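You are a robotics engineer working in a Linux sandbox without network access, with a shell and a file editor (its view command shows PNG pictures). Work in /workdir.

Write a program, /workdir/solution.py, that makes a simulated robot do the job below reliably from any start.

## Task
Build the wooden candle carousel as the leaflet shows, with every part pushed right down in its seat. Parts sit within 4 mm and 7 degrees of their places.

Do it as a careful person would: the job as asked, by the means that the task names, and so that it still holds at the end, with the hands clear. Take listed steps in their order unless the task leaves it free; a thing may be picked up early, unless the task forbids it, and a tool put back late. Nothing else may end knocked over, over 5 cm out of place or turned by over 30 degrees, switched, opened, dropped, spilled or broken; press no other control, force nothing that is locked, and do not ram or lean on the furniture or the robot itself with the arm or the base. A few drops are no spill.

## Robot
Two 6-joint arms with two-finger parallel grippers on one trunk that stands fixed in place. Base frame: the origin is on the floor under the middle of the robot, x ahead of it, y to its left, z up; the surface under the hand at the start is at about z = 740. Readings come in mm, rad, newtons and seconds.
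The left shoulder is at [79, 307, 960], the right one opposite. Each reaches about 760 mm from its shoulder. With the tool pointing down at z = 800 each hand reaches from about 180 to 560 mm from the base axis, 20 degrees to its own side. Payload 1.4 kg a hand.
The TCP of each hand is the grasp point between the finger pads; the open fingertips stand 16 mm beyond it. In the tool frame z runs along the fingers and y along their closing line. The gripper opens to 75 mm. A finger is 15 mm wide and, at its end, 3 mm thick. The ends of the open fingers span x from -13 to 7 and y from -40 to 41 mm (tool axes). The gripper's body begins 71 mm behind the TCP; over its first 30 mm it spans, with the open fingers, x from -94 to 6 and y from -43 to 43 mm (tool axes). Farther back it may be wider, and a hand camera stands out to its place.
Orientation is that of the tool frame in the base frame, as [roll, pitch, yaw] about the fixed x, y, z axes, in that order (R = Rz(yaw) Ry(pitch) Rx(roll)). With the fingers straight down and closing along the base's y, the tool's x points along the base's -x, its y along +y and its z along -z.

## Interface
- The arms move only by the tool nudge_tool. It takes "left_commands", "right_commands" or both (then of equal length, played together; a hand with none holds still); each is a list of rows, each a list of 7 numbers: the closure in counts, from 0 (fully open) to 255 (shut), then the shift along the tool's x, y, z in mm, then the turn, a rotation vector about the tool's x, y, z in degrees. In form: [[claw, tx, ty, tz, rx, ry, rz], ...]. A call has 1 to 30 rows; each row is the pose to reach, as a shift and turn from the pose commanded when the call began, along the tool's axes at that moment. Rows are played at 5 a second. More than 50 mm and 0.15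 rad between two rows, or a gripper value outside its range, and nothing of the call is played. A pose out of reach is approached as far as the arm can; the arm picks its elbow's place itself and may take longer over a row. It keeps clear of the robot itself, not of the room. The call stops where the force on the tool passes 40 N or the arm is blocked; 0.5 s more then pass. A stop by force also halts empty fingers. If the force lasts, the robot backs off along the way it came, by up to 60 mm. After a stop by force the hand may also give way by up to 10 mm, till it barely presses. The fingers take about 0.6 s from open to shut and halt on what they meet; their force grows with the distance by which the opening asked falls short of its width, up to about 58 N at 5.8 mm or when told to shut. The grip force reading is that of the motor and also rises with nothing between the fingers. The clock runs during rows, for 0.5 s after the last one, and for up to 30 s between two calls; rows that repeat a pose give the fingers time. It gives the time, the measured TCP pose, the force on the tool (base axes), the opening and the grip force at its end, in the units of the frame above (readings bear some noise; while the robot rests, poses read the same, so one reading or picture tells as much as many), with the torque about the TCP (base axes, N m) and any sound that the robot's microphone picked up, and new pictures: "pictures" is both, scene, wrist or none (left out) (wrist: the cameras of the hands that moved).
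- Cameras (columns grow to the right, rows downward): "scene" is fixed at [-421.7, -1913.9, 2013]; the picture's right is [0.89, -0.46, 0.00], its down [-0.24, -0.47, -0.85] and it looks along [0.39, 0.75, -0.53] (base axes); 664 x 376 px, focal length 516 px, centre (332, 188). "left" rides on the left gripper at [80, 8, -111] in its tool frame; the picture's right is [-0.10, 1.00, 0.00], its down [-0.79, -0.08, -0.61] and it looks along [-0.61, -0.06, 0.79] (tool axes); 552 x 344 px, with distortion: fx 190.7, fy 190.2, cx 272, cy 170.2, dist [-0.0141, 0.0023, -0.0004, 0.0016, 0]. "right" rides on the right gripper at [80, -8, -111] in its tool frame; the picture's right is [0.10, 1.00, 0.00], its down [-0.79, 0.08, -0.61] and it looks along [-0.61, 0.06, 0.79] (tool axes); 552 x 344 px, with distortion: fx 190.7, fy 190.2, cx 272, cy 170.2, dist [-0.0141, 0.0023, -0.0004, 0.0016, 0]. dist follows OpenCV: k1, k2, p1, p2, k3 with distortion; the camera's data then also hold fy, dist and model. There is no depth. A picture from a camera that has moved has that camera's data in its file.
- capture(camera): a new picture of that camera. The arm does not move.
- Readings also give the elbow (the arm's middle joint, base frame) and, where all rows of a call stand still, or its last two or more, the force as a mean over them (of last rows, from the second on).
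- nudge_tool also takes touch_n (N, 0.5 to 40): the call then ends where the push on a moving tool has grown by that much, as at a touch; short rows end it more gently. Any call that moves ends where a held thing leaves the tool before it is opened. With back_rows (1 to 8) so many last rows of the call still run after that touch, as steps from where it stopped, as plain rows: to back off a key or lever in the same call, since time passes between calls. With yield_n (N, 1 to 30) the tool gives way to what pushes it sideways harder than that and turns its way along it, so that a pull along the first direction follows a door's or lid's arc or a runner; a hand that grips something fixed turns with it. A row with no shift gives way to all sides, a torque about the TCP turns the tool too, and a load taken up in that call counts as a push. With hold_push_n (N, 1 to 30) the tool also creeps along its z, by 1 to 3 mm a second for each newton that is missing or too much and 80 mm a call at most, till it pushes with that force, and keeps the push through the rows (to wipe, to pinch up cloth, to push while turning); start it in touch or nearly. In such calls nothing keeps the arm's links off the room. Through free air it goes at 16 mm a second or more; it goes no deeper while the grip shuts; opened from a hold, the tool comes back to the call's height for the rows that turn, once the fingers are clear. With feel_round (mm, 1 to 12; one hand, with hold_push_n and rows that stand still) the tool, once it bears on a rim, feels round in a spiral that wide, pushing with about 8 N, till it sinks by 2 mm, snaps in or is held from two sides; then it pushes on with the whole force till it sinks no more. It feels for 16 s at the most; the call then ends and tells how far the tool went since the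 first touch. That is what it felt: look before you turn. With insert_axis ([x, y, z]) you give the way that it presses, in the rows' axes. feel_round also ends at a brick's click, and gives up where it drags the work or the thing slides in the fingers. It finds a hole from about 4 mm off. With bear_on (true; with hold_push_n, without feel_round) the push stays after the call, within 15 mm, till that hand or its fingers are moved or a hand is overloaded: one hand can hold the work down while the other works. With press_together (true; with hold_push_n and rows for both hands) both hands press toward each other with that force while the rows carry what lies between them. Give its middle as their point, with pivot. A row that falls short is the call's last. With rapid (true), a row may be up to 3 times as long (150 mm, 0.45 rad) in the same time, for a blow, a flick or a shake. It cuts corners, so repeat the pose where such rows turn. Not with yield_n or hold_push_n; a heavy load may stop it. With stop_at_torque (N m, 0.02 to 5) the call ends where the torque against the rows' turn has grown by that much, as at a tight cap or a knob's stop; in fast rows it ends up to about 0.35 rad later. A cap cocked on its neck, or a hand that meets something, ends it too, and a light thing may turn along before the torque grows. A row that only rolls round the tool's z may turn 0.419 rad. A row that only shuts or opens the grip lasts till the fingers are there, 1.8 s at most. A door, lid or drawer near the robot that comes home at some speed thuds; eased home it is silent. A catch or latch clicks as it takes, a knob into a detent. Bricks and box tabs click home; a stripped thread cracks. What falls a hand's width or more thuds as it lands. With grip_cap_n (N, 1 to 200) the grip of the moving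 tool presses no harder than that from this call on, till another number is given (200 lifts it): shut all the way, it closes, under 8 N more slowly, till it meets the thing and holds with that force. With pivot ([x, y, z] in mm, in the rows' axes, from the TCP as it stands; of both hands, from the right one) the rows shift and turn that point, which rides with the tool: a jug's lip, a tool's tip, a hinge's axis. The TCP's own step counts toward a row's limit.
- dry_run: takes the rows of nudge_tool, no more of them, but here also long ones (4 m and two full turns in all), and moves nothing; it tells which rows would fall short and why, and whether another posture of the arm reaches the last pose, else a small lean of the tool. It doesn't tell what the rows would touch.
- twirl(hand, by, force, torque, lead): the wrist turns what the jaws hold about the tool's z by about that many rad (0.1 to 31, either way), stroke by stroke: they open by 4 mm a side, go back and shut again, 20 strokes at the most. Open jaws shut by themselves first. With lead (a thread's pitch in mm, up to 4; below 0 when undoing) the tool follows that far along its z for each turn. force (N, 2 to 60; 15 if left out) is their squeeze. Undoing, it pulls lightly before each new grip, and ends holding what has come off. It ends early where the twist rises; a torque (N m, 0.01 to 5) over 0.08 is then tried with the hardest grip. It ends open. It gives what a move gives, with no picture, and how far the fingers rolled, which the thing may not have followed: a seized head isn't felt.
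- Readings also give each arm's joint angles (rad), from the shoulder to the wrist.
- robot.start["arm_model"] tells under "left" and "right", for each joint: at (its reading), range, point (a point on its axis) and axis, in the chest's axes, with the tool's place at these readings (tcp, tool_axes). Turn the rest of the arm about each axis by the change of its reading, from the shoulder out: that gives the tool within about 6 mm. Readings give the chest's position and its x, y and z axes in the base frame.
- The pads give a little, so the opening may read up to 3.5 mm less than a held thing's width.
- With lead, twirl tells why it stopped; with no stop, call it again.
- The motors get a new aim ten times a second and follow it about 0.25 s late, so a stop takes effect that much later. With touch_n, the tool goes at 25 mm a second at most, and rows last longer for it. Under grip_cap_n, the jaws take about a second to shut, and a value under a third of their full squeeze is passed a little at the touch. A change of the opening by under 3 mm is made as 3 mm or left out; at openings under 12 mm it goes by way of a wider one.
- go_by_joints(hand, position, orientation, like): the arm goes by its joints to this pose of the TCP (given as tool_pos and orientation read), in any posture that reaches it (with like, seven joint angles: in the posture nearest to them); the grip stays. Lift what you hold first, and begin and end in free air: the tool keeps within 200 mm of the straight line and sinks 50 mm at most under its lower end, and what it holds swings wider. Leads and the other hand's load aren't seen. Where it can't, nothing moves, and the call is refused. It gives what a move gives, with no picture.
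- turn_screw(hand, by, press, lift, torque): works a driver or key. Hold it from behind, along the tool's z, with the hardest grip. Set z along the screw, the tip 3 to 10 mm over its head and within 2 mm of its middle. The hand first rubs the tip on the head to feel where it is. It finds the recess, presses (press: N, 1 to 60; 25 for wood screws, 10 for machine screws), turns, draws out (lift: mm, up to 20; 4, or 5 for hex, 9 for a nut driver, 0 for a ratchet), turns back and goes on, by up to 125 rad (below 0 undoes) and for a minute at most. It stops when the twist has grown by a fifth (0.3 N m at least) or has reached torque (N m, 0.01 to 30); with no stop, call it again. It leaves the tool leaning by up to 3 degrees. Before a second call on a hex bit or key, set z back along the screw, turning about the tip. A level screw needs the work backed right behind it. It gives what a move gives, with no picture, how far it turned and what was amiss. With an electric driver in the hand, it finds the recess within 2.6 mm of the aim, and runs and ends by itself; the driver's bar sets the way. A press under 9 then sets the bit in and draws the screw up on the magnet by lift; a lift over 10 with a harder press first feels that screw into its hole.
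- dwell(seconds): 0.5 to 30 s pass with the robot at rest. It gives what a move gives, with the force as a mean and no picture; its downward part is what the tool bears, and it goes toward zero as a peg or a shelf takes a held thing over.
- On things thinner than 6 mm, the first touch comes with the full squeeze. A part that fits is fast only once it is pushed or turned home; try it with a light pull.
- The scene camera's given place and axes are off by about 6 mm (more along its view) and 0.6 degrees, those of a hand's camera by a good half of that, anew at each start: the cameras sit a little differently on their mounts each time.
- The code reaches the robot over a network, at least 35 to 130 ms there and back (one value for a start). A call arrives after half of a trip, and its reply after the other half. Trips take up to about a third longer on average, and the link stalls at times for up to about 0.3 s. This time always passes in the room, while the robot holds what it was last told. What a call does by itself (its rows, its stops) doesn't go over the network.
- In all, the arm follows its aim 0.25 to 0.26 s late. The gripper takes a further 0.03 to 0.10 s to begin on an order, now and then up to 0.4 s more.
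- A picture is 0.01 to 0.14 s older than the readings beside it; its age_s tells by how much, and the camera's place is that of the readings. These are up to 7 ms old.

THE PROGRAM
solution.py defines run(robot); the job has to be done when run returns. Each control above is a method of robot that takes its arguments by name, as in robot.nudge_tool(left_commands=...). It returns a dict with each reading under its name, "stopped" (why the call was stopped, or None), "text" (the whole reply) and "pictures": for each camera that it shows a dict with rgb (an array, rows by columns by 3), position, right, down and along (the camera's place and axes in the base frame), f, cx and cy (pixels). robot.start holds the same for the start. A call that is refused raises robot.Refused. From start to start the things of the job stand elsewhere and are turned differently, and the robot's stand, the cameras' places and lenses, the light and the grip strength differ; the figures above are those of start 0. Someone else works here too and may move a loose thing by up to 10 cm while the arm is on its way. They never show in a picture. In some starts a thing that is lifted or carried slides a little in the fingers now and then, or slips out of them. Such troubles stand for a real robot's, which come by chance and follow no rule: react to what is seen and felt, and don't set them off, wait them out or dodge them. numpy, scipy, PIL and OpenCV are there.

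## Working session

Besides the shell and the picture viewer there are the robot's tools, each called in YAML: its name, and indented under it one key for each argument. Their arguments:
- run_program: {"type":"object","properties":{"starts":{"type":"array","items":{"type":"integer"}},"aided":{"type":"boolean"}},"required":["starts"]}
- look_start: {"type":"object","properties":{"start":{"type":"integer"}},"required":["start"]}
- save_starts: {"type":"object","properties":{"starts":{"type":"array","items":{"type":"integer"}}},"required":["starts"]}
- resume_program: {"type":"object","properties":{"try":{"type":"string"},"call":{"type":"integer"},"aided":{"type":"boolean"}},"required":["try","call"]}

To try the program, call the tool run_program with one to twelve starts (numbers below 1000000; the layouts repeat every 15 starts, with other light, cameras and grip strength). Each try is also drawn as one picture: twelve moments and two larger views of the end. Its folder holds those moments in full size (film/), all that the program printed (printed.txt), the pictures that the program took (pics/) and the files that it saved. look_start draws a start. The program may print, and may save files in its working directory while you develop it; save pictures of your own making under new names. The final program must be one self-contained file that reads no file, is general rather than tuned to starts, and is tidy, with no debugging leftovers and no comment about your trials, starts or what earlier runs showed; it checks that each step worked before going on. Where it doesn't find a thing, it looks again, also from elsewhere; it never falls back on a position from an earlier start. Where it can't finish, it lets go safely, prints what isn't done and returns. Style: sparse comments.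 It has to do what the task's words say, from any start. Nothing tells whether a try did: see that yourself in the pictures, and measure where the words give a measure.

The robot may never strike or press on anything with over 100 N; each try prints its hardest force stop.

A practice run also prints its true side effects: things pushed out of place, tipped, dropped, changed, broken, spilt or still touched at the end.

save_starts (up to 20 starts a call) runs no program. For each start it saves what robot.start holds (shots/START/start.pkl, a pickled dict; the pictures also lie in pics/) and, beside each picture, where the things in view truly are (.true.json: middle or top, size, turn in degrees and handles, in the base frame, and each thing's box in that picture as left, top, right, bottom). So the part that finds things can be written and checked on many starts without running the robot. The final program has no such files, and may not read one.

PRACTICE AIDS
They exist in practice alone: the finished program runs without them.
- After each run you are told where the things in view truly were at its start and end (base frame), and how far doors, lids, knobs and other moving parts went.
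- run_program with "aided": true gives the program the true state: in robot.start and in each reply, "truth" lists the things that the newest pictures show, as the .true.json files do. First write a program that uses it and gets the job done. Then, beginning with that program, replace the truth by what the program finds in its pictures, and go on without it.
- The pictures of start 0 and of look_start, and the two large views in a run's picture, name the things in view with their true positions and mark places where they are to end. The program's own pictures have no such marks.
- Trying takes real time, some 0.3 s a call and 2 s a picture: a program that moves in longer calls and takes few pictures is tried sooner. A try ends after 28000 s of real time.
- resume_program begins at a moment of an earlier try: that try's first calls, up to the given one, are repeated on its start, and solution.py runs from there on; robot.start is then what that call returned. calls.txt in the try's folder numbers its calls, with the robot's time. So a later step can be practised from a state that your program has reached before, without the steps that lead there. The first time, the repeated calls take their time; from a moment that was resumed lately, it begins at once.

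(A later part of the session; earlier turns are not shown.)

View /workdir/v/a.png

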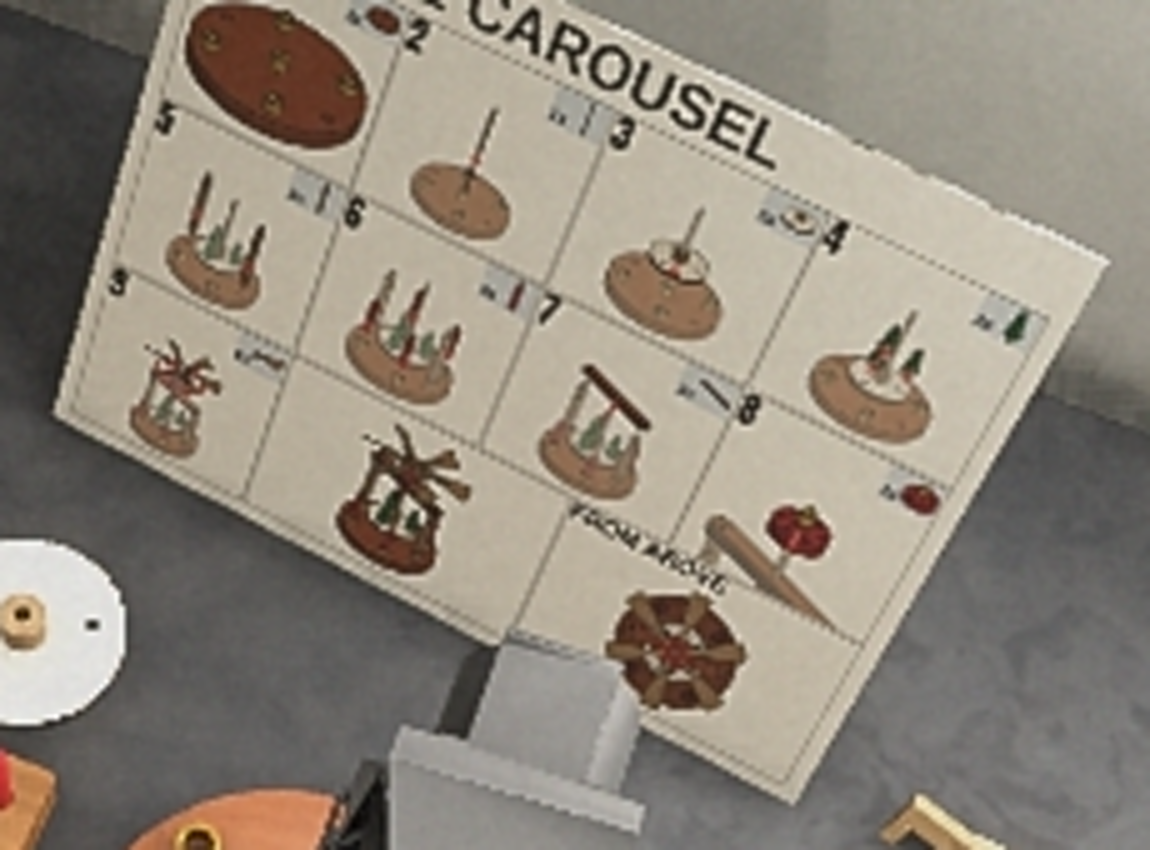

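View /workdir/v/b.png

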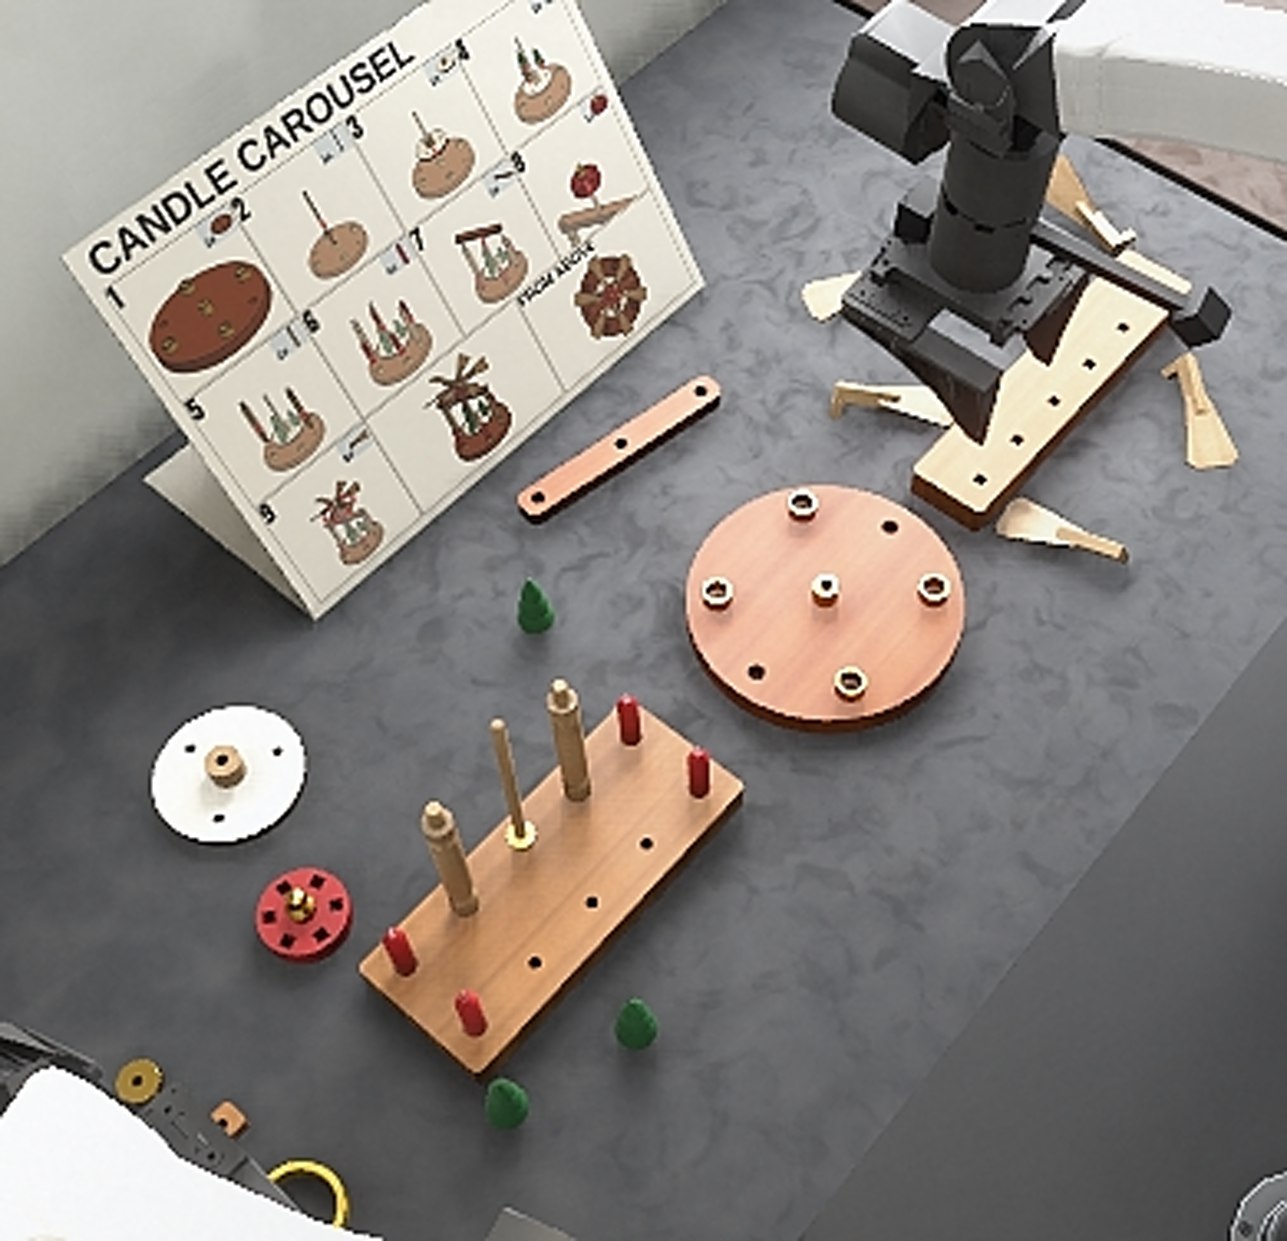

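```bash
cd /workdir; mkdir -p dev; cat > dev/kin.py <<'E'
import numpy as np, pickle
from scipy.spatial.transform import Rotation as Rot
from scipy.optimize import least_squares
def rv(v): return Rot.from_rotvec(v).as_matrix()
class Arm:
    def __init__(s, start, side):
        m=start['arm_model'][side]
        s.idx=[0,1,3,4,5,6]
        s.at=np.array(m['at'])[s.idx]; s.rng=np.array(m['range'])[s.idx]
        c=np.array(start['chest position'])
        s.pt=np.array(m['point'])[s.idx]+c; s.ax=np.array(m['axis'])[s.idx]
        s.ax/=np.linalg.norm(s.ax,axis=1)[:,None]
        s.tcp=np.array(m['tcp'])+c; s.R0=np.array(m['tool_axes']).T
    def fk(s,q):
        R=np.eye(3); t=np.zeros(3)
        for i in range(6):
            r=rv(s.ax[i]*(q[i]-s.at[i]))
            t=t+R@(s.pt[i]-r@s.pt[i]); R=R@r
        return R@s.tcp+t, R@s.R0
    def ik(s,p,R,q0=None,m=0.03):
        q0=s.at if q0 is None else q0
        def f(q):
            a,b=s.fk(q); return np.r_[a-p,200*Rot.from_matrix(b@R.T).as_rotvec()]
        r=least_squares(f,np.clip(q0,s.rng[:,0]+m+1e-3,s.rng[:,1]-m-1e-3),bounds=(s.rng[:,0]+m,s.rng[:,1]-m))
        return r.x,np.linalg.norm(r.fun)
D=np.diag([-1.,1,-1])
def ori(yaw,tilt):
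    return rv([0,0,np.radians(yaw)])@rv([0,-np.radians(tilt),0])@D
if __name__=='__main__':
    d=pickle.load(open('/workdir/shots/0/start.pkl','rb'))
    A=Arm(d,'right')
    print(np.array(d['arm_model']['right']['tool_axes']), Rot.from_euler('xyz',d['right_orientation']).as_matrix())
    for tilt in [-15,0,15,30,45,60,75,90]:
        out=[]
        for z in [750,800,850,900,950,1000,1050]:
            ok=[]; q=A.at
            for r in range(100,800,20):
                q,e=A.ik(np.array([60+r,-300,z]),ori(0,tilt),q)
                if e<0.5: ok.append(r)
            out.append((z,min(ok),max(ok)) if ok else None)
        print(tilt,out)
E
python3 dev/kin.py
```

```text
[[-1.000e+00 -5.000e-04 -4.800e-03]
 [-5.000e-04  9.999e-01  1.160e-02]
 [ 4.800e-03  1.160e-02 -9.999e-01]] [[-9.99987324e-01 -6.55567896e-04  4.99211897e-03]
 [-5.92646147e-04  9.99920501e-01  1.25952816e-02]
 [-4.99997917e-03  1.25921634e-02 -9.99908215e-01]]
-15 [(750, 100, 420), (800, 100, 400), (850, 100, 380), (900, 100, 340), (950, 100, 280), None, None]
0 [(750, 100, 480), (800, 100, 480), (850, 100, 460), (900, 100, 440), (950, 100, 400), (1000, 120, 340), None]
15 [(750, 140, 540), (800, 100, 540), (850, 100, 520), (900, 100, 520), (950, 100, 500), (1000, 100, 460), (1050, 140, 400)]
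30 [(750, 200, 600), (800, 180, 600), (850, 100, 600), (900, 100, 580), (950, 100, 560), (1000, 100, 540), (1050, 100, 500)]
45 [None, (800, 260, 660), (850, 140, 660), (900, 120, 640), (950, 100, 620), (1000, 100, 600), (1050, 100, 580)]
60 [None, (800, 300, 720), (850, 300, 720), (900, 200, 700), (950, 160, 700), (1000, 120, 680), (1050, 100, 640)]
75 [None, (800, 440, 740), (850, 360, 740), (900, 340, 740), (950, 220, 740), (1000, 200, 720), (1050, 160, 700)]
90 [None, (800, 580, 760), (850, 540, 760), (900, 480, 760), (950, 360, 760), (1000, 300, 760), (1050, 240, 740)]
```

```bash
cd /workdir; cat > dev/top.py <<'E'
import pickle, numpy as np, cv2, sys
def proj(p,P):
    d=P-p['position']; x=d@p['right']; y=d@p['down']; z=d@p['along']
    return np.stack([p['f']*x/z+p['cx'],p['f']*y/z+p['cy']],-1)
ims=[]
for s in map(int,sys.argv[1:]):
    d=pickle.load(open(f'shots/{s}/start.pkl','rb')); p=d['pictures']['scene']
    X,Y=np.meshgrid(np.arange(950,150,-2.),np.arange(750,-800,-2.),indexing='ij')
    uv=proj(p,np.stack([X,Y,X*0+742],-1)).astype(np.float32)
    im=cv2.remap(p['rgb'][...,::-1],uv[...,0],uv[...,1],cv2.INTER_CUBIC).copy()
    for x in range(200,1000,100): cv2.putText(im,str(x),(0,(950-x)//2),0,.4,(0,255,255))
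    for y in range(-700,800,100): cv2.putText(im,'|'+str(y),((750-y)//2,395),0,.4,(0,255,255))
    cv2.putText(im,str(s),(40,25),0,1,(0,0,255),2)
    ims.append(im)
cv2.imwrite('v/a.png',np.vstack([np.hstack(ims[i:i+2]) for i in range(0,len(ims),2)]))
E
python3 dev/top.py 0 1 3 7 12 13
```

```text
(no output)
```

View /workdir/v/a.png

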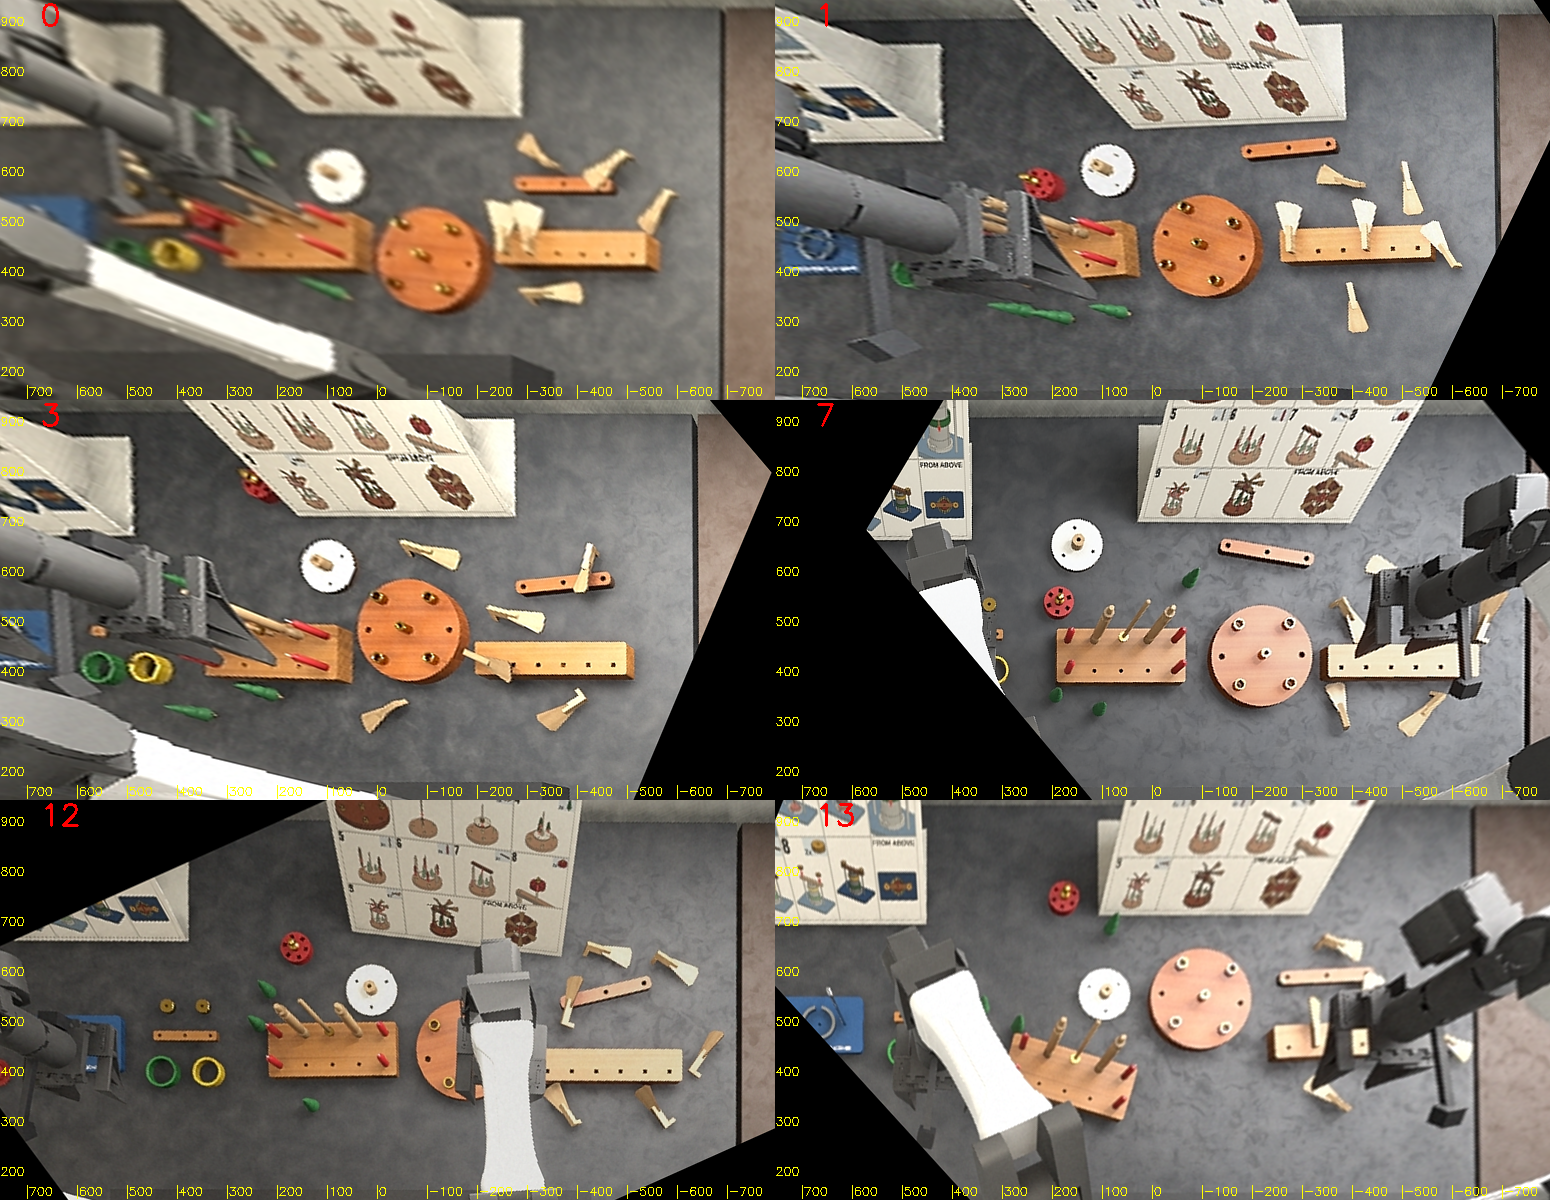

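```bash
cd /workdir; cat > solution.py <<'E'
import numpy as np, os, pickle, time
from scipy.spatial.transform import Rotation as Rot
def rv(v): return Rot.from_rotvec(v).as_matrix()
D=np.diag([-1.,1,-1])
def ori(yaw,tilt,roll=0):
    return rv([0,0,np.radians(yaw)])@rv([0,-np.radians(tilt),0])@D@rv([0,0,np.radians(roll)])
LOG=[]
class Hand:
    def __init__(s,robot,side):
        s.r=robot; s.side=side; s.read(robot.start); s.cp,s.cR=s.p.copy(),s.R.copy(); s.claw=0
    def read(s,r):
        s.last=r; s.p=np.array(r[s.side+'_tool_pos']); s.R=Rot.from_euler('xyz',r[s.side+'_orientation']).as_matrix()
    def go(s,p,R,pic='none',step=35,hold=1,**k):
        p=np.array(p,float)
        d=s.cR.T@(p-s.cp); w=Rot.from_matrix(s.cR.T@R).as_rotvec()
        n=int(max(np.linalg.norm(d)/step,np.linalg.norm(w)/0.12))+1
        rows=[[s.claw,*(d*t),*(np.degrees(w)*t)] for t in list(np.arange(1,n+1)/n)+[1]*hold]
        r=s.r.nudge_tool(**{s.side+'_commands':rows},pictures=pic,**k)
        s.cp,s.cR=p,R; s.read(r); LOG.append((s.side,p,R,r))
        print('go',p.round(1),'err',(s.p-p).round(1),np.degrees(Rot.from_matrix(s.R@R.T).as_rotvec()).round(2),'F',r[s.side+'_force'],r['stopped'],r['time'])
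        return r
def run(robot):
    print(os.getcwd(),os.listdir('.'))
    print([a for a in dir(robot) if not a.startswith('_')])
    h=Hand(robot,'right')
    r=h.go([450,-250,1000],ori(5,30),'wrist')
    print(r['text']); print(r.keys()); print(r.get('truth'))
    for y in (-300,-190,-80):
        yaw=np.degrees(np.arctan2(y+300,700))
        h.go([700,y,1000],ori(yaw,70))
        h.go([750,y,1010],ori(yaw,72),'wrist')
        h.go([730,y,930],ori(yaw,72),'wrist')
        h.go([680,y,1000],ori(yaw,70))
    h.go([480,-208,950],ori(10,30),'wrist')
    h.go([480,-208,860],ori(10,30),'wrist')
    h.go([470,-208,830],ori(10,15),'wrist')
    p=np.array([470,-208,830.])
    for ax in range(3):
        for d in [1,2,3,4,6,8,6,4,3,2,1,0,-2,-4,0]:
            h.go(p+np.eye(3)[ax]*d,ori(10,15),hold=0)
    h.go([400,-370,830],ori(-10,0),'wrist')
    h.go([380,-370,790],ori(-10,0),'wrist')
    h.go([380,-527,830],ori(-30,0),'wrist')
    h.go([370,-540,790],ori(-30,0),'wrist')
    h.go([450,-540,860],ori(-30,10),'wrist')
    h.go([540,-590,810],ori(-30,30),'wrist')
    h.go([540,-400,820],ori(-10,30),'wrist')
    h.go([400,-400,950],ori(-10,10),'both')
    pickle.dump((robot.start,LOG),open('log.pkl','wb'))
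E
```

```text
(no output)
```

run_program:
  starts: [7]
  aided: true

```text
start 7: the program ran to its end; ended at 72 s after 69 calls; force stops 0; side effects: none; picture: runs/003_start7/film.png
truly, at the start (base frame, mm): carousel base middle [430.0, -208.0, 758.0], turned -89.0 degrees; spindle middle [458.0, 68.0, 839.0], turned -90.0 degrees; white turntable middle [654.0, 151.0, 753.0], turned 98.0 degrees; green tree middle [354.0, 194.0, 771.0], turned 179.0 degrees; green tree middle [578.0, -67.0, 771.0], turned -8.0 degrees; green tree middle [327.0, 109.0, 771.0], turned -100.0 degrees; turned pillar middle [460.0, 120.0, 825.0], turned -90.0 degrees; turned pillar middle [460.0, 16.0, 825.0], turned -90.0 degrees; crossbar middle [635.0, -221.0, 747.0], turned -100.0 degrees; red hub middle [539.0, 188.0, 759.0], turned 141.0 degrees; vane middle [335.0, -369.0, 747.0], turned 8.0 degrees; vane middle [504.0, -386.0, 747.0], turned -141.0 degrees; vane middle [321.0, -527.0, 747.0], turned 138.0 degrees; vane middle [599.0, -469.0, 747.0], turned 59.0 degrees; vane middle [507.0, -656.0, 751.0], turned -16.0 degrees; vane middle [497.0, -554.0, 751.0], turned -81.0 degrees
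truly, at the end (base frame, mm): carousel base middle [377.0, -182.0, 758.0], turned -88.0 degrees; spindle middle [458.0, 68.0, 839.0], turned -90.0 degrees; white turntable middle [654.0, 151.0, 753.0], turned 98.0 degrees; green tree middle [354.0, 194.0, 771.0], turned 179.0 degrees; green tree middle [578.0, -67.0, 771.0], turned -8.0 degrees; green tree middle [327.0, 109.0, 771.0], turned -100.0 degrees; turned pillar middle [460.0, 120.0, 825.0], turned -90.0 degrees; turned pillar middle [460.0, 16.0, 825.0], turned -90.0 degrees; crossbar middle [635.0, -221.0, 747.0], turned -100.0 degrees; red hub middle [539.0, 188.0, 759.0], turned 141.0 degrees; vane middle [335.0, -369.0, 747.0], turned 8.0 degrees; vane middle [504.0, -386.0, 747.0], turned -141.0 degrees; vane middle [321.0, -527.0, 747.0], turned 138.0 degrees; vane middle [599.0, -469.0, 747.0], turned 59.0 degrees; vane middle [507.0, -656.0, 751.0], turned -16.0 degrees; vane middle [497.0, -554.0, 751.0], turned -81.0 degrees
  830.] err [-2.2  1.4 -2.6] [-0.21  0.71 -0.02] F [0.1, 0.3, 0.5] None 45.0
go [ 470. -210.  830.] err [-1.7  0.8 -2.9] [-0.31  0.63 -0.16] F [0.2, 1.3, -0.5] None 45.8
go [ 470. -212.  830.] err [-1.3  1.1 -2.8] [-0.31  0.63 -0.16] F [1.6, 1.3, -0.3] None 46.6
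go [ 470. -208.  830.] err [-1.5 -2.2 -2.7] [-0.42  0.61  0.04] F [0.3, 0.7, 0.3] None 47.3
go [ 470. -208.  831.] err [-1.5 -2.  -3.6] [-0.42  0.61  0.04] F [0.1, -0.3, -1.5] None 48.1
go [ 470. -208.  832.] err [-1.5 -1.8 -4.5] [-0.42  0.61  0.04] F [0.2, 0.1, -0.4] None 48.9
go [ 470. -208.  833.] err [-1.4 -1.8 -5.4] [-0.42  0.61  0.04] F [0.6, 0.1, -0.4] None 49.6
go [ 470. -208.  834.] err [-1.6 -1.8 -6.3] [-0.42  0.61  0.09] F [-0.4, -1.1, -2.4] None 50.4
go [ 470. -208.  836.] err [-2.5 -2.2 -8.2] [-0.48  0.95  0.15] F [-0.4, -0.7, -1.7] None 51.2
go [ 470. -208.  838.] err [-1.9 -2.2 -9.3] [-0.48  0.95  0.04] F [-0.6, -0.6, -1.5] None 52.0
go [ 470. -208.  836.] err [-1.8 -2.4 -7.3] [-0.46  0.84  0.04] F [0.6, 0.3, -2.4] None 52.8
go [ 470. -208.  834.] err [-1.8 -2.4 -5.4] [-0.48  0.95  0.04] F [-0.3, -0.2, -0.9] None 53.5
go [ 470. -208.  833.] err [-1.8 -2.6 -4.4] [-0.48  0.95  0.04] F [-0.4, -1.5, -0.7] None 54.3
go [ 470. -208.  832.] err [-1.8 -2.4 -3.2] [-0.46  0.84  0.04] F [1.2, -0.1, -0.4] None 55.1
go [ 470. -208.  831.] err [-1.9 -2.  -2.4] [-0.48  0.95  0.15] F [-1.2, -0.5, -1.0] None 55.8
go [ 470. -208.  830.] err [-1.8 -2.3 -1.2] [-0.46  0.84  0.04] F [1.8, 0.4, 0.5] None 56.6
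go [ 470. -208.  828.] err [-0.9 -1.4  0.5] [-0.41  0.55  0.09] F [-0.4, -0.3, 0.2] None 57.4
go [ 470. -208.  826.] err [ 0.3 -1.6  2.6] [-0.24  0.24  0.07] F [2.6, 0.0, 1.2] None 58.2
go [ 470. -208.  830.] err [ 0.3 -1.4 -1.3] [-0.24  0.24  0.12] F [1.0, 0.4, 0.6] None 58.9
go [ 400. -370.  830.] err [-0.2 -0.9  0. ] [-0.02 -0.29 -0.23] F [-5.0, 2.2, -0.5] None 60.9
go [ 380. -370.  790.] err [3.1 0.  6.3] [-0.2 -0.6 -0. ] F [1.1, -0.3, 1.6] None 62.1
go [ 380. -527.  830.] err [ 0.3 -0.1  3.2] [-0.62 -0.44 -0.  ] F [-2.6, 1.7, -0.3] None 63.9
go [ 370. -540.  790.] err [ 1.4 -0.5  7. ] [-0.48 -0.19 -0.12] F [0.7, 0.2, 1.4] None 65.1
go [ 450. -540.  860.] err [-2.1 -3.8 -3.2] [-0.28  0.26  0.16] F [-1.6, 0.1, -0.6] None 66.7
go [ 540. -590.  810.] err [-5.4 -1.3  5.1] [-0.12  0.64 -0.13] F [-4.5, 2.3, 1.0] None 68.2
go [ 540. -400.  820.] err [-2.5  0.1 -7.9] [0.42 1.36 0.21] F [3.8, -0.9, -0.8] None 70.2
go [ 400. -400.  950.] err [-0.4  2.4 -7.7] [ 0.42  0.54 -0.06] F [0.9, 0.6, -1.9] None 72.2
```

```bash
cd /workdir; ls -R runs/003_start7; head -c 7000 runs/003_start7/printed.txt; head -20 runs/003_start7/calls.txt
```

```text
runs/003_start7:
calls.txt
film
film.png
log.pkl
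pics
printed.txt
solution.py

runs/003_start7/film:
00_0s.png
01_5s.png
02_16s.png
03_23s.png
04_28s.png
05_33s.png
06_44s.png
07_50s.png
08_55s.png
09_61s.png
10_72s.png
11_72s.png

runs/003_start7/pics:
000_left.json
000_left.png
000_right.json
000_right.png
000_scene.json
000_scene.png
001_right.json
001_right.png
003_right.json
003_right.png
005_right.json
005_right.png
008_right.json
008_right.png
010_right.json
010_right.png
013_right.json
013_right.png
015_right.json
015_right.png
017_right.json
017_right.png
018_right.json
018_right.png
020_right.json
020_right.png
072_right.json
072_right.png
074_right.json
074_right.png
075_right.json
075_right.png
076_right.json
076_right.png
077_right.json
077_right.png
079_right.json
079_right.png
080_right.json
080_right.png
081_right.json
081_right.png
081_scene.json
081_scene.png
/workdir/runs/003_start7 ['.link', 'solution.py', 'printed.txt', 'pics']
['Refused', 'start']
go [ 450. -250. 1000.] err [-1.  -0.9 -2.9] [0.2  0.91 0.35] F [2.1, -0.8, 0.4] None 1.8
time: 1.8
left_tool_pos: [303.9, 382.2, 956.3]
left_orientation: [3.133, -0.019, -3.136]
left_force: [0.7, -0.9, 0.2]
left_torque: [0.0, 0.0, 0.01]
left_grip_width: 75.2
left_grasp_force: 0.1
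left_joint angles: [-0.271, 0.122, 0.0, 1.792, 1.243, 1.585, -0.265]
left_elbow: [110.0, 313.9, 1221.9]
right_tool_pos: [449.0, -250.9, 997.1]
right_orientation: [3.136, 0.508, -3.051]
right_force: [2.1, -0.8, 0.4]
right_torque: [0.05, 0.01, 0.02]
right_grip_width: 75.2
right_grasp_force: 0.1
right_joint angles: [0.127, 0.157, 0.0, 1.623, 0.852, 1.585, 0.033]
right_elbow: [120.8, -292.2, 1221.2]
right joints allow a turn about the tool's z of: [2.094, -2.094]
chest position: [-0.0, -0.2, 959.9]
chest axes: [[1.0, 0.0, 0.0], [0.0, 1.0, 0.0], [0.0, 0.0, 1.0]]
dict_keys(['stopped', 'text', 'time', 'left_tool_pos', 'left_orientation', 'left_force', 'left_torque', 'left_grip_width', 'left_grasp_force', 'left_joint angles', 'left_elbow', 'right_tool_pos', 'right_orientation', 'right_force', 'right_torque', 'right_grip_width', 'right_grasp_force', 'right_joint angles', 'right_elbow', "right joints allow a turn about the tool's z of", 'chest position', 'chest axes', 'truth', 'pictures'])
[{'name': 'carousel base', 'centre': [430.0, -208.0, 758.0], 'size': [196.0, 196.0, 36.0], 'yaw': -89.0, 'tilt': 0, 'foot_top_z': [740.0, 776.0]}, {'name': 'spindle', 'centre': [458.0, 68.0, 839.0], 'size': [18.0, 18.0, 189.0], 'yaw': -90.0, 'tilt': 1, 'foot_top_z': [744.0, 933.0]}, {'name': 'white turntable', 'centre': [654.0, 151.0, 753.0], 'size': [100.0, 100.0, 27.0], 'yaw': 98.0, 'tilt': 0, 'foot_top_z': [740.0, 767.0]}, {'name': 'green tree', 'centre': [354.0, 194.0, 771.0], 'size': [26.0, 26.0, 62.0], 'yaw': 179.0, 'tilt': 0, 'foot_top_z': [740.0, 803.0]}, {'name': 'green tree', 'centre': [578.0, -67.0, 771.0], 'size': [26.0, 26.0, 62.0], 'yaw': -8.0, 'tilt': 0, 'foot_top_z': [740.0, 803.0]}, {'name': 'green tree', 'centre': [327.0, 109.0, 771.0], 'size': [26.0, 26.0, 62.0], 'yaw': -100.0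, 'tilt': 0, 'foot_top_z': [740.0, 803.0]}, {'name': 'turned pillar', 'centre': [460.0, 120.0, 825.0], 'size': [18.0, 18.0, 151.0], 'yaw': -90.0, 'tilt': 0, 'foot_top_z': [750.0, 901.0]}, {'name': 'turned pillar', 'centre': [460.0, 16.0, 825.0], 'size': [18.0, 18.0, 151.0], 'yaw': -90.0, 'tilt': 0, 'foot_top_z': [750.0, 901.0]}, {'name': 'crossbar', 'centre': [635.0, -221.0, 747.0], 'size': [184.0, 24.0, 14.0], 'yaw': -100.0, 'tilt': 0, 'foot_top_z': [740.0, 754.0]}, {'name': 'red hub', 'centre': [539.0, 188.0, 759.0], 'size': [58.0, 58.0, 39.0], 'yaw': 141.0, 'tilt': 0, 'foot_top_z': [740.0, 779.0]}, {'name': 'vane', 'centre': [335.0, -369.0, 747.0], 'size': [94.0, 36.0, 33.0], 'yaw': 8.0, 'tilt': 32, 'foot_top_z': [714.0, 780.0]}, {'name': 'vane', 'centre': [504.0, -386.0, 747.0], 'size': [94.0, 36.0, 33.0], 'yaw': -141.0, 'tilt': 32, 'foot_top_z': [714.0, 780.0]}, {'name': 'vane', 'centre': [321.0, -527.0, 747.0], 'size': [94.0, 36.0, 33.0], 'yaw': 138.0, 'tilt': 32, 'foot_top_z': [714.0, 780.0]}, {'name': 'vane', 'centre': [599.0, -469.0, 747.0], 'size': [94.0, 36.0, 33.0], 'yaw': 59.0, 'tilt': 32, 'foot_top_z': [714.0, 780.0]}, {'name': 'vane', 'centre': [507.0, -656.0, 751.0], 'size': [94.0, 36.0, 33.0], 'yaw': -16.0, 'tilt': 86, 'foot_top_z': [726.0, 777.0]}, {'name': 'red candle', 'centre': [460.0, 172.0, 778.0], 'size': [14.0, 14.0, 69.0], 'yaw': -90.0, 'tilt': 0, 'foot_top_z': [744.0, 813.0]}]
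go [ 700. -300. 1000.] err [-5.3  0.5  0.1] [ 0.11  0.9  -0.08] F [-4.4, -0.3, 0.0] None 4.2
go [ 750. -300. 1010.] err [ 0.2  0.8 14.2] [ 0.06 -1.34 -0.3 ] F [0.0, 0.4, 0.8] None 5.3
go [ 730. -300.  930.] err [ 0.8  0.7 12.4] [ 0.09 -0.77 -0.19] F [0.6, -0.4, 2.1] None 6.7
go [ 680. -300. 1000.] err [ 3.5  0.7 -1.5] [ 0.13 -0.3  -0.02] F [3.5, 0.0, -0.6] None 8.1
go [ 700. -190. 1000.] err [-1.7 -0.6  4.7] [ 0.1  -0.7   0.24] F [-7.8, -2.0, -0.8] None 9.7
go [ 750. -190. 1010.] err [ 0.8  4.1 17. ] [ 0.27 -1.37 -0.05] F [-1.3, 0.6, 2.1] None 10.8
go [ 730. -190.  930.] err [1.  1.  6.7] [ 0.12 -0.47  0.01] F [1.9, 0.8, 1.8] None 12.2
go [ 680. -190. 1000.] err [ 4.8 -0.8 -1.2] [ 0.13 -0.87  0.35] F [3.5, 1.1, -0.1] None 13.6
go [ 700.  -80. 1000.] err [-0.6 -1.9  6.7] [ 0.29 -0.89  0.26] F [-6.6, -2.2, -1.0] None 15.2
go [ 750.  -80. 1010.] err [-2.9  1.6 -7. ] [-0.27  1.15 -0.09] F [1.6, -0.2, 0.1] None 16.4
go [730. -80. 930.] err [-0.6 -0.9 19.6] [ 0.81 -2.05  0.19] F [-10.7, -3.1, -0.4] None 17.8
go [ 680.  -80. 1000.] err [ 4.  -0.3 -1.6] [ 0.11 -0.7   0.16] F [8.4, 3.1, 0.3] None 19.1
go [ 480. -208.  950.] err [ 4.1  2.6 -2.1] [-0.2  -0.47  0.13] F [4.6, 1.1, 0.8] None 21.3
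go [ 480. -208.  860.] err [-0.2  1.3  8.2] [-0.17 -0.64  0.07] F [-0.1, 0.1, 1.3] None 22.7
go [ 470. -208.  830.] err [-0.1  0.1  3.5] [-0.09 -0.61  0.18] F [-5.2, -1.5, -0.6] None 24.1
go [ 471. -208.  830.] err [0.6 0.2 3.9] [-0.07 -0.72  0.18] F [-4.1, -0.5, -0.6] None 24.9
go [ 472. -208.  830.] err [0.6 0.6 2.9] [-0.07 -0.72  0.18] F [-3.2, -0.7, 0.1] None 25.6
go [ 473. -208.  830.] err [0.9 0.8 2.9] [-0.07 -0.72  0.18] F [-4.4, -1.0, -0.6] None 26.4
go [ 474. -208.  830.] err [0.3 0.8 2.9] [-0.05 -0.84  0.01] F [-6.2, -1.7, -0.7] None 27.2
go [ 476. -208.  830.] err [1.  1.3 3. ] [-0.07 -0.72  0.01] F [-6.2, -0.9, 0.0] None 27.9
go [ 478. -208.  830.] err [1.  1.6 3. ] [-0.05 -0.84  0.06] F [-4.9, -1.4, 0.0] None 28.7
go [ 476. -208.  830.] err [2.9 1.7 3.1] [-0.05 -0.84  0.06] F [-1.0, -0.5, 1.5] None 29.5
go [ 474. -208.  830.] err [3.8 1.2 2.5] [-0.09 -0.61  0.06] F [3.7, 1.2, -0.3] None 30.3
go [ 473. -208.  830.] err [3.9 1.3 1.9] [-0.1  -0.55  0.06] F [2.4, 2.1, -0.2] None 31.1
go [ 472. -208.  830.] err [2.9 0.9 0.4] [-0.18 -0.1   0.06] F [1.2, 0.7, 0.1] None 31.8
go [ 471. -208.  830.] err [ 1.4  0.3 -1. ] [-0.23  0.18  0.07] F [3.7, 1.3, 0.7] None 32.6
go [ 470. -208.  830.] err [ 0.5 -0.1 -2.5] [-0.28  0.46  0.07] F [3.1, 0.5, 0.4] None 33.4
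go [ 468. -208.  830.] err [-0.9 -0.5 -4.9] [-0.43  0.96  0.11] F [4.4, 0.8, -1.6] None 34.1
go [ 466. -208.  830.] err [-2.  -1.1 -5.8] [-0.55  1.34  0.1 ] F [4.6, 1.5, 0.7] None 34.9
go [ 470. -208.  830.] err [-5.4 -1.8 -5.5] [-0.55  1.34  0.04] F [-1.2, -1.6, -1.1] None 35.7
go [ 470. -207.  830.] err [-4.5 -1.4 -4.8] [-0.51  1.12  0.15] F [-4.1, -1.4, 0.0] None 36.5
go [ 470. -206.  830.] err [-3.8 -1.7 -4.4] [-0.44  1.02  0.22] F [-3.8, -1.7, -0.7] None 37.2
go [ 470. -205.  830.] err [-3.7 -2.4 -4.1] [-0.43  0.96  0.22] F [-0.8, 0.2, -1.7] None 38.0
go [ 470. -204.  830.] err [-3.9 -3.2 -3.9] [-0.43  0.96  0.22] F [-0.6, -0.5, -2.0] None 38.8
go [ 470. -202.  830.] err [-3.5 -3.7 -3.5] [-0.36  0.86  0.24] F [-1.7, -0.4, -0.7] None 39.6
go [ 470. -200.  830.] err [-3.6 -2.7 -3.1] [-0.23  0.76  0.27] F [-2.8, -1.2, -0.8] None 40.4
go [ 470. -202.  830.] err [-3.4 -1.  -3. ] [-0.23  0.76  0.27] F 1 1.8 s nudge_tool
2 4.2 s nudge_tool
3 5.3 s nudge_tool
4 6.7 s nudge_tool
5 8.1 s nudge_tool
6 9.7 s nudge_tool
7 10.8 s nudge_tool
8 12.2 s nudge_tool
9 13.6 s nudge_tool
10 15.2 s nudge_tool
11 16.4 s nudge_tool
12 17.8 s nudge_tool
13 19.1 s nudge_tool
14 21.3 s nudge_tool
15 22.7 s nudge_tool
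16 24.1 s nudge_tool
17 24.9 s nudge_tool
18 25.6 s nudge_tool
19 26.4 s nudge_tool
20 27.2 s nudge_tool
```

View /workdir/runs/003_start7/film.png

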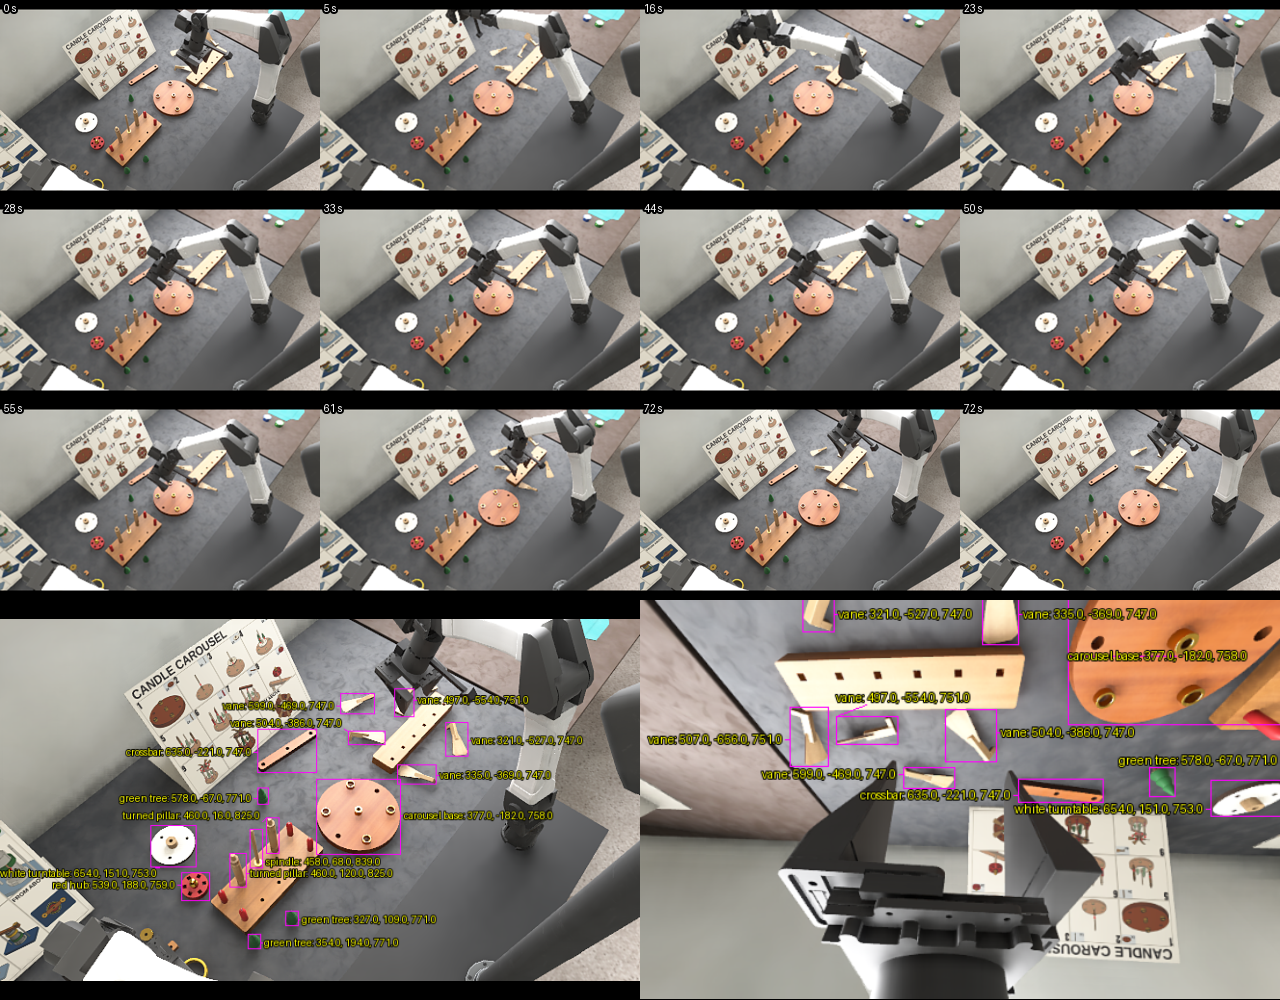

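```bash
cd /workdir; cat > dev/mont.py <<'E'
import sys, cv2, numpy as np
# usage: mont.py out scale cols rot files...
out,sc,cols,rot=sys.argv[1],float(sys.argv[2]),int(sys.argv[3]),int(sys.argv[4])
ims=[]
for f in sys.argv[5:]:
    im=cv2.imread(f)
    if rot and 'scene' not in f: im=im[::-1,::-1]
    im=cv2.resize(im,(int(552*sc),int(344*sc)),interpolation=cv2.INTER_CUBIC if sc>=1 else cv2.INTER_AREA).copy()
    cv2.putText(im,f.split('/')[-1][:-4],(5,18),0,.6,(0,0,255),2)
    ims.append(im)
while len(ims)%cols: ims.append(ims[0]*0)
cv2.imwrite(out,np.vstack([np.hstack(ims[i:i+cols]) for i in range(0,len(ims),cols)]))
E
P=runs/003_start7/pics
python3 dev/mont.py v/a.png 1.5 2 1 $P/003_right.png $P/005_right.png $P/008_right.png $P/010_right.png $P/013_right.png $P/015_right.png
python3 dev/mont.py v/b.png 1.5 2 1 $P/018_right.png $P/020_right.png $P/074_right.png $P/076_right.png $P/077_right.png $P/079_right.png
```

```text
(no output)
```

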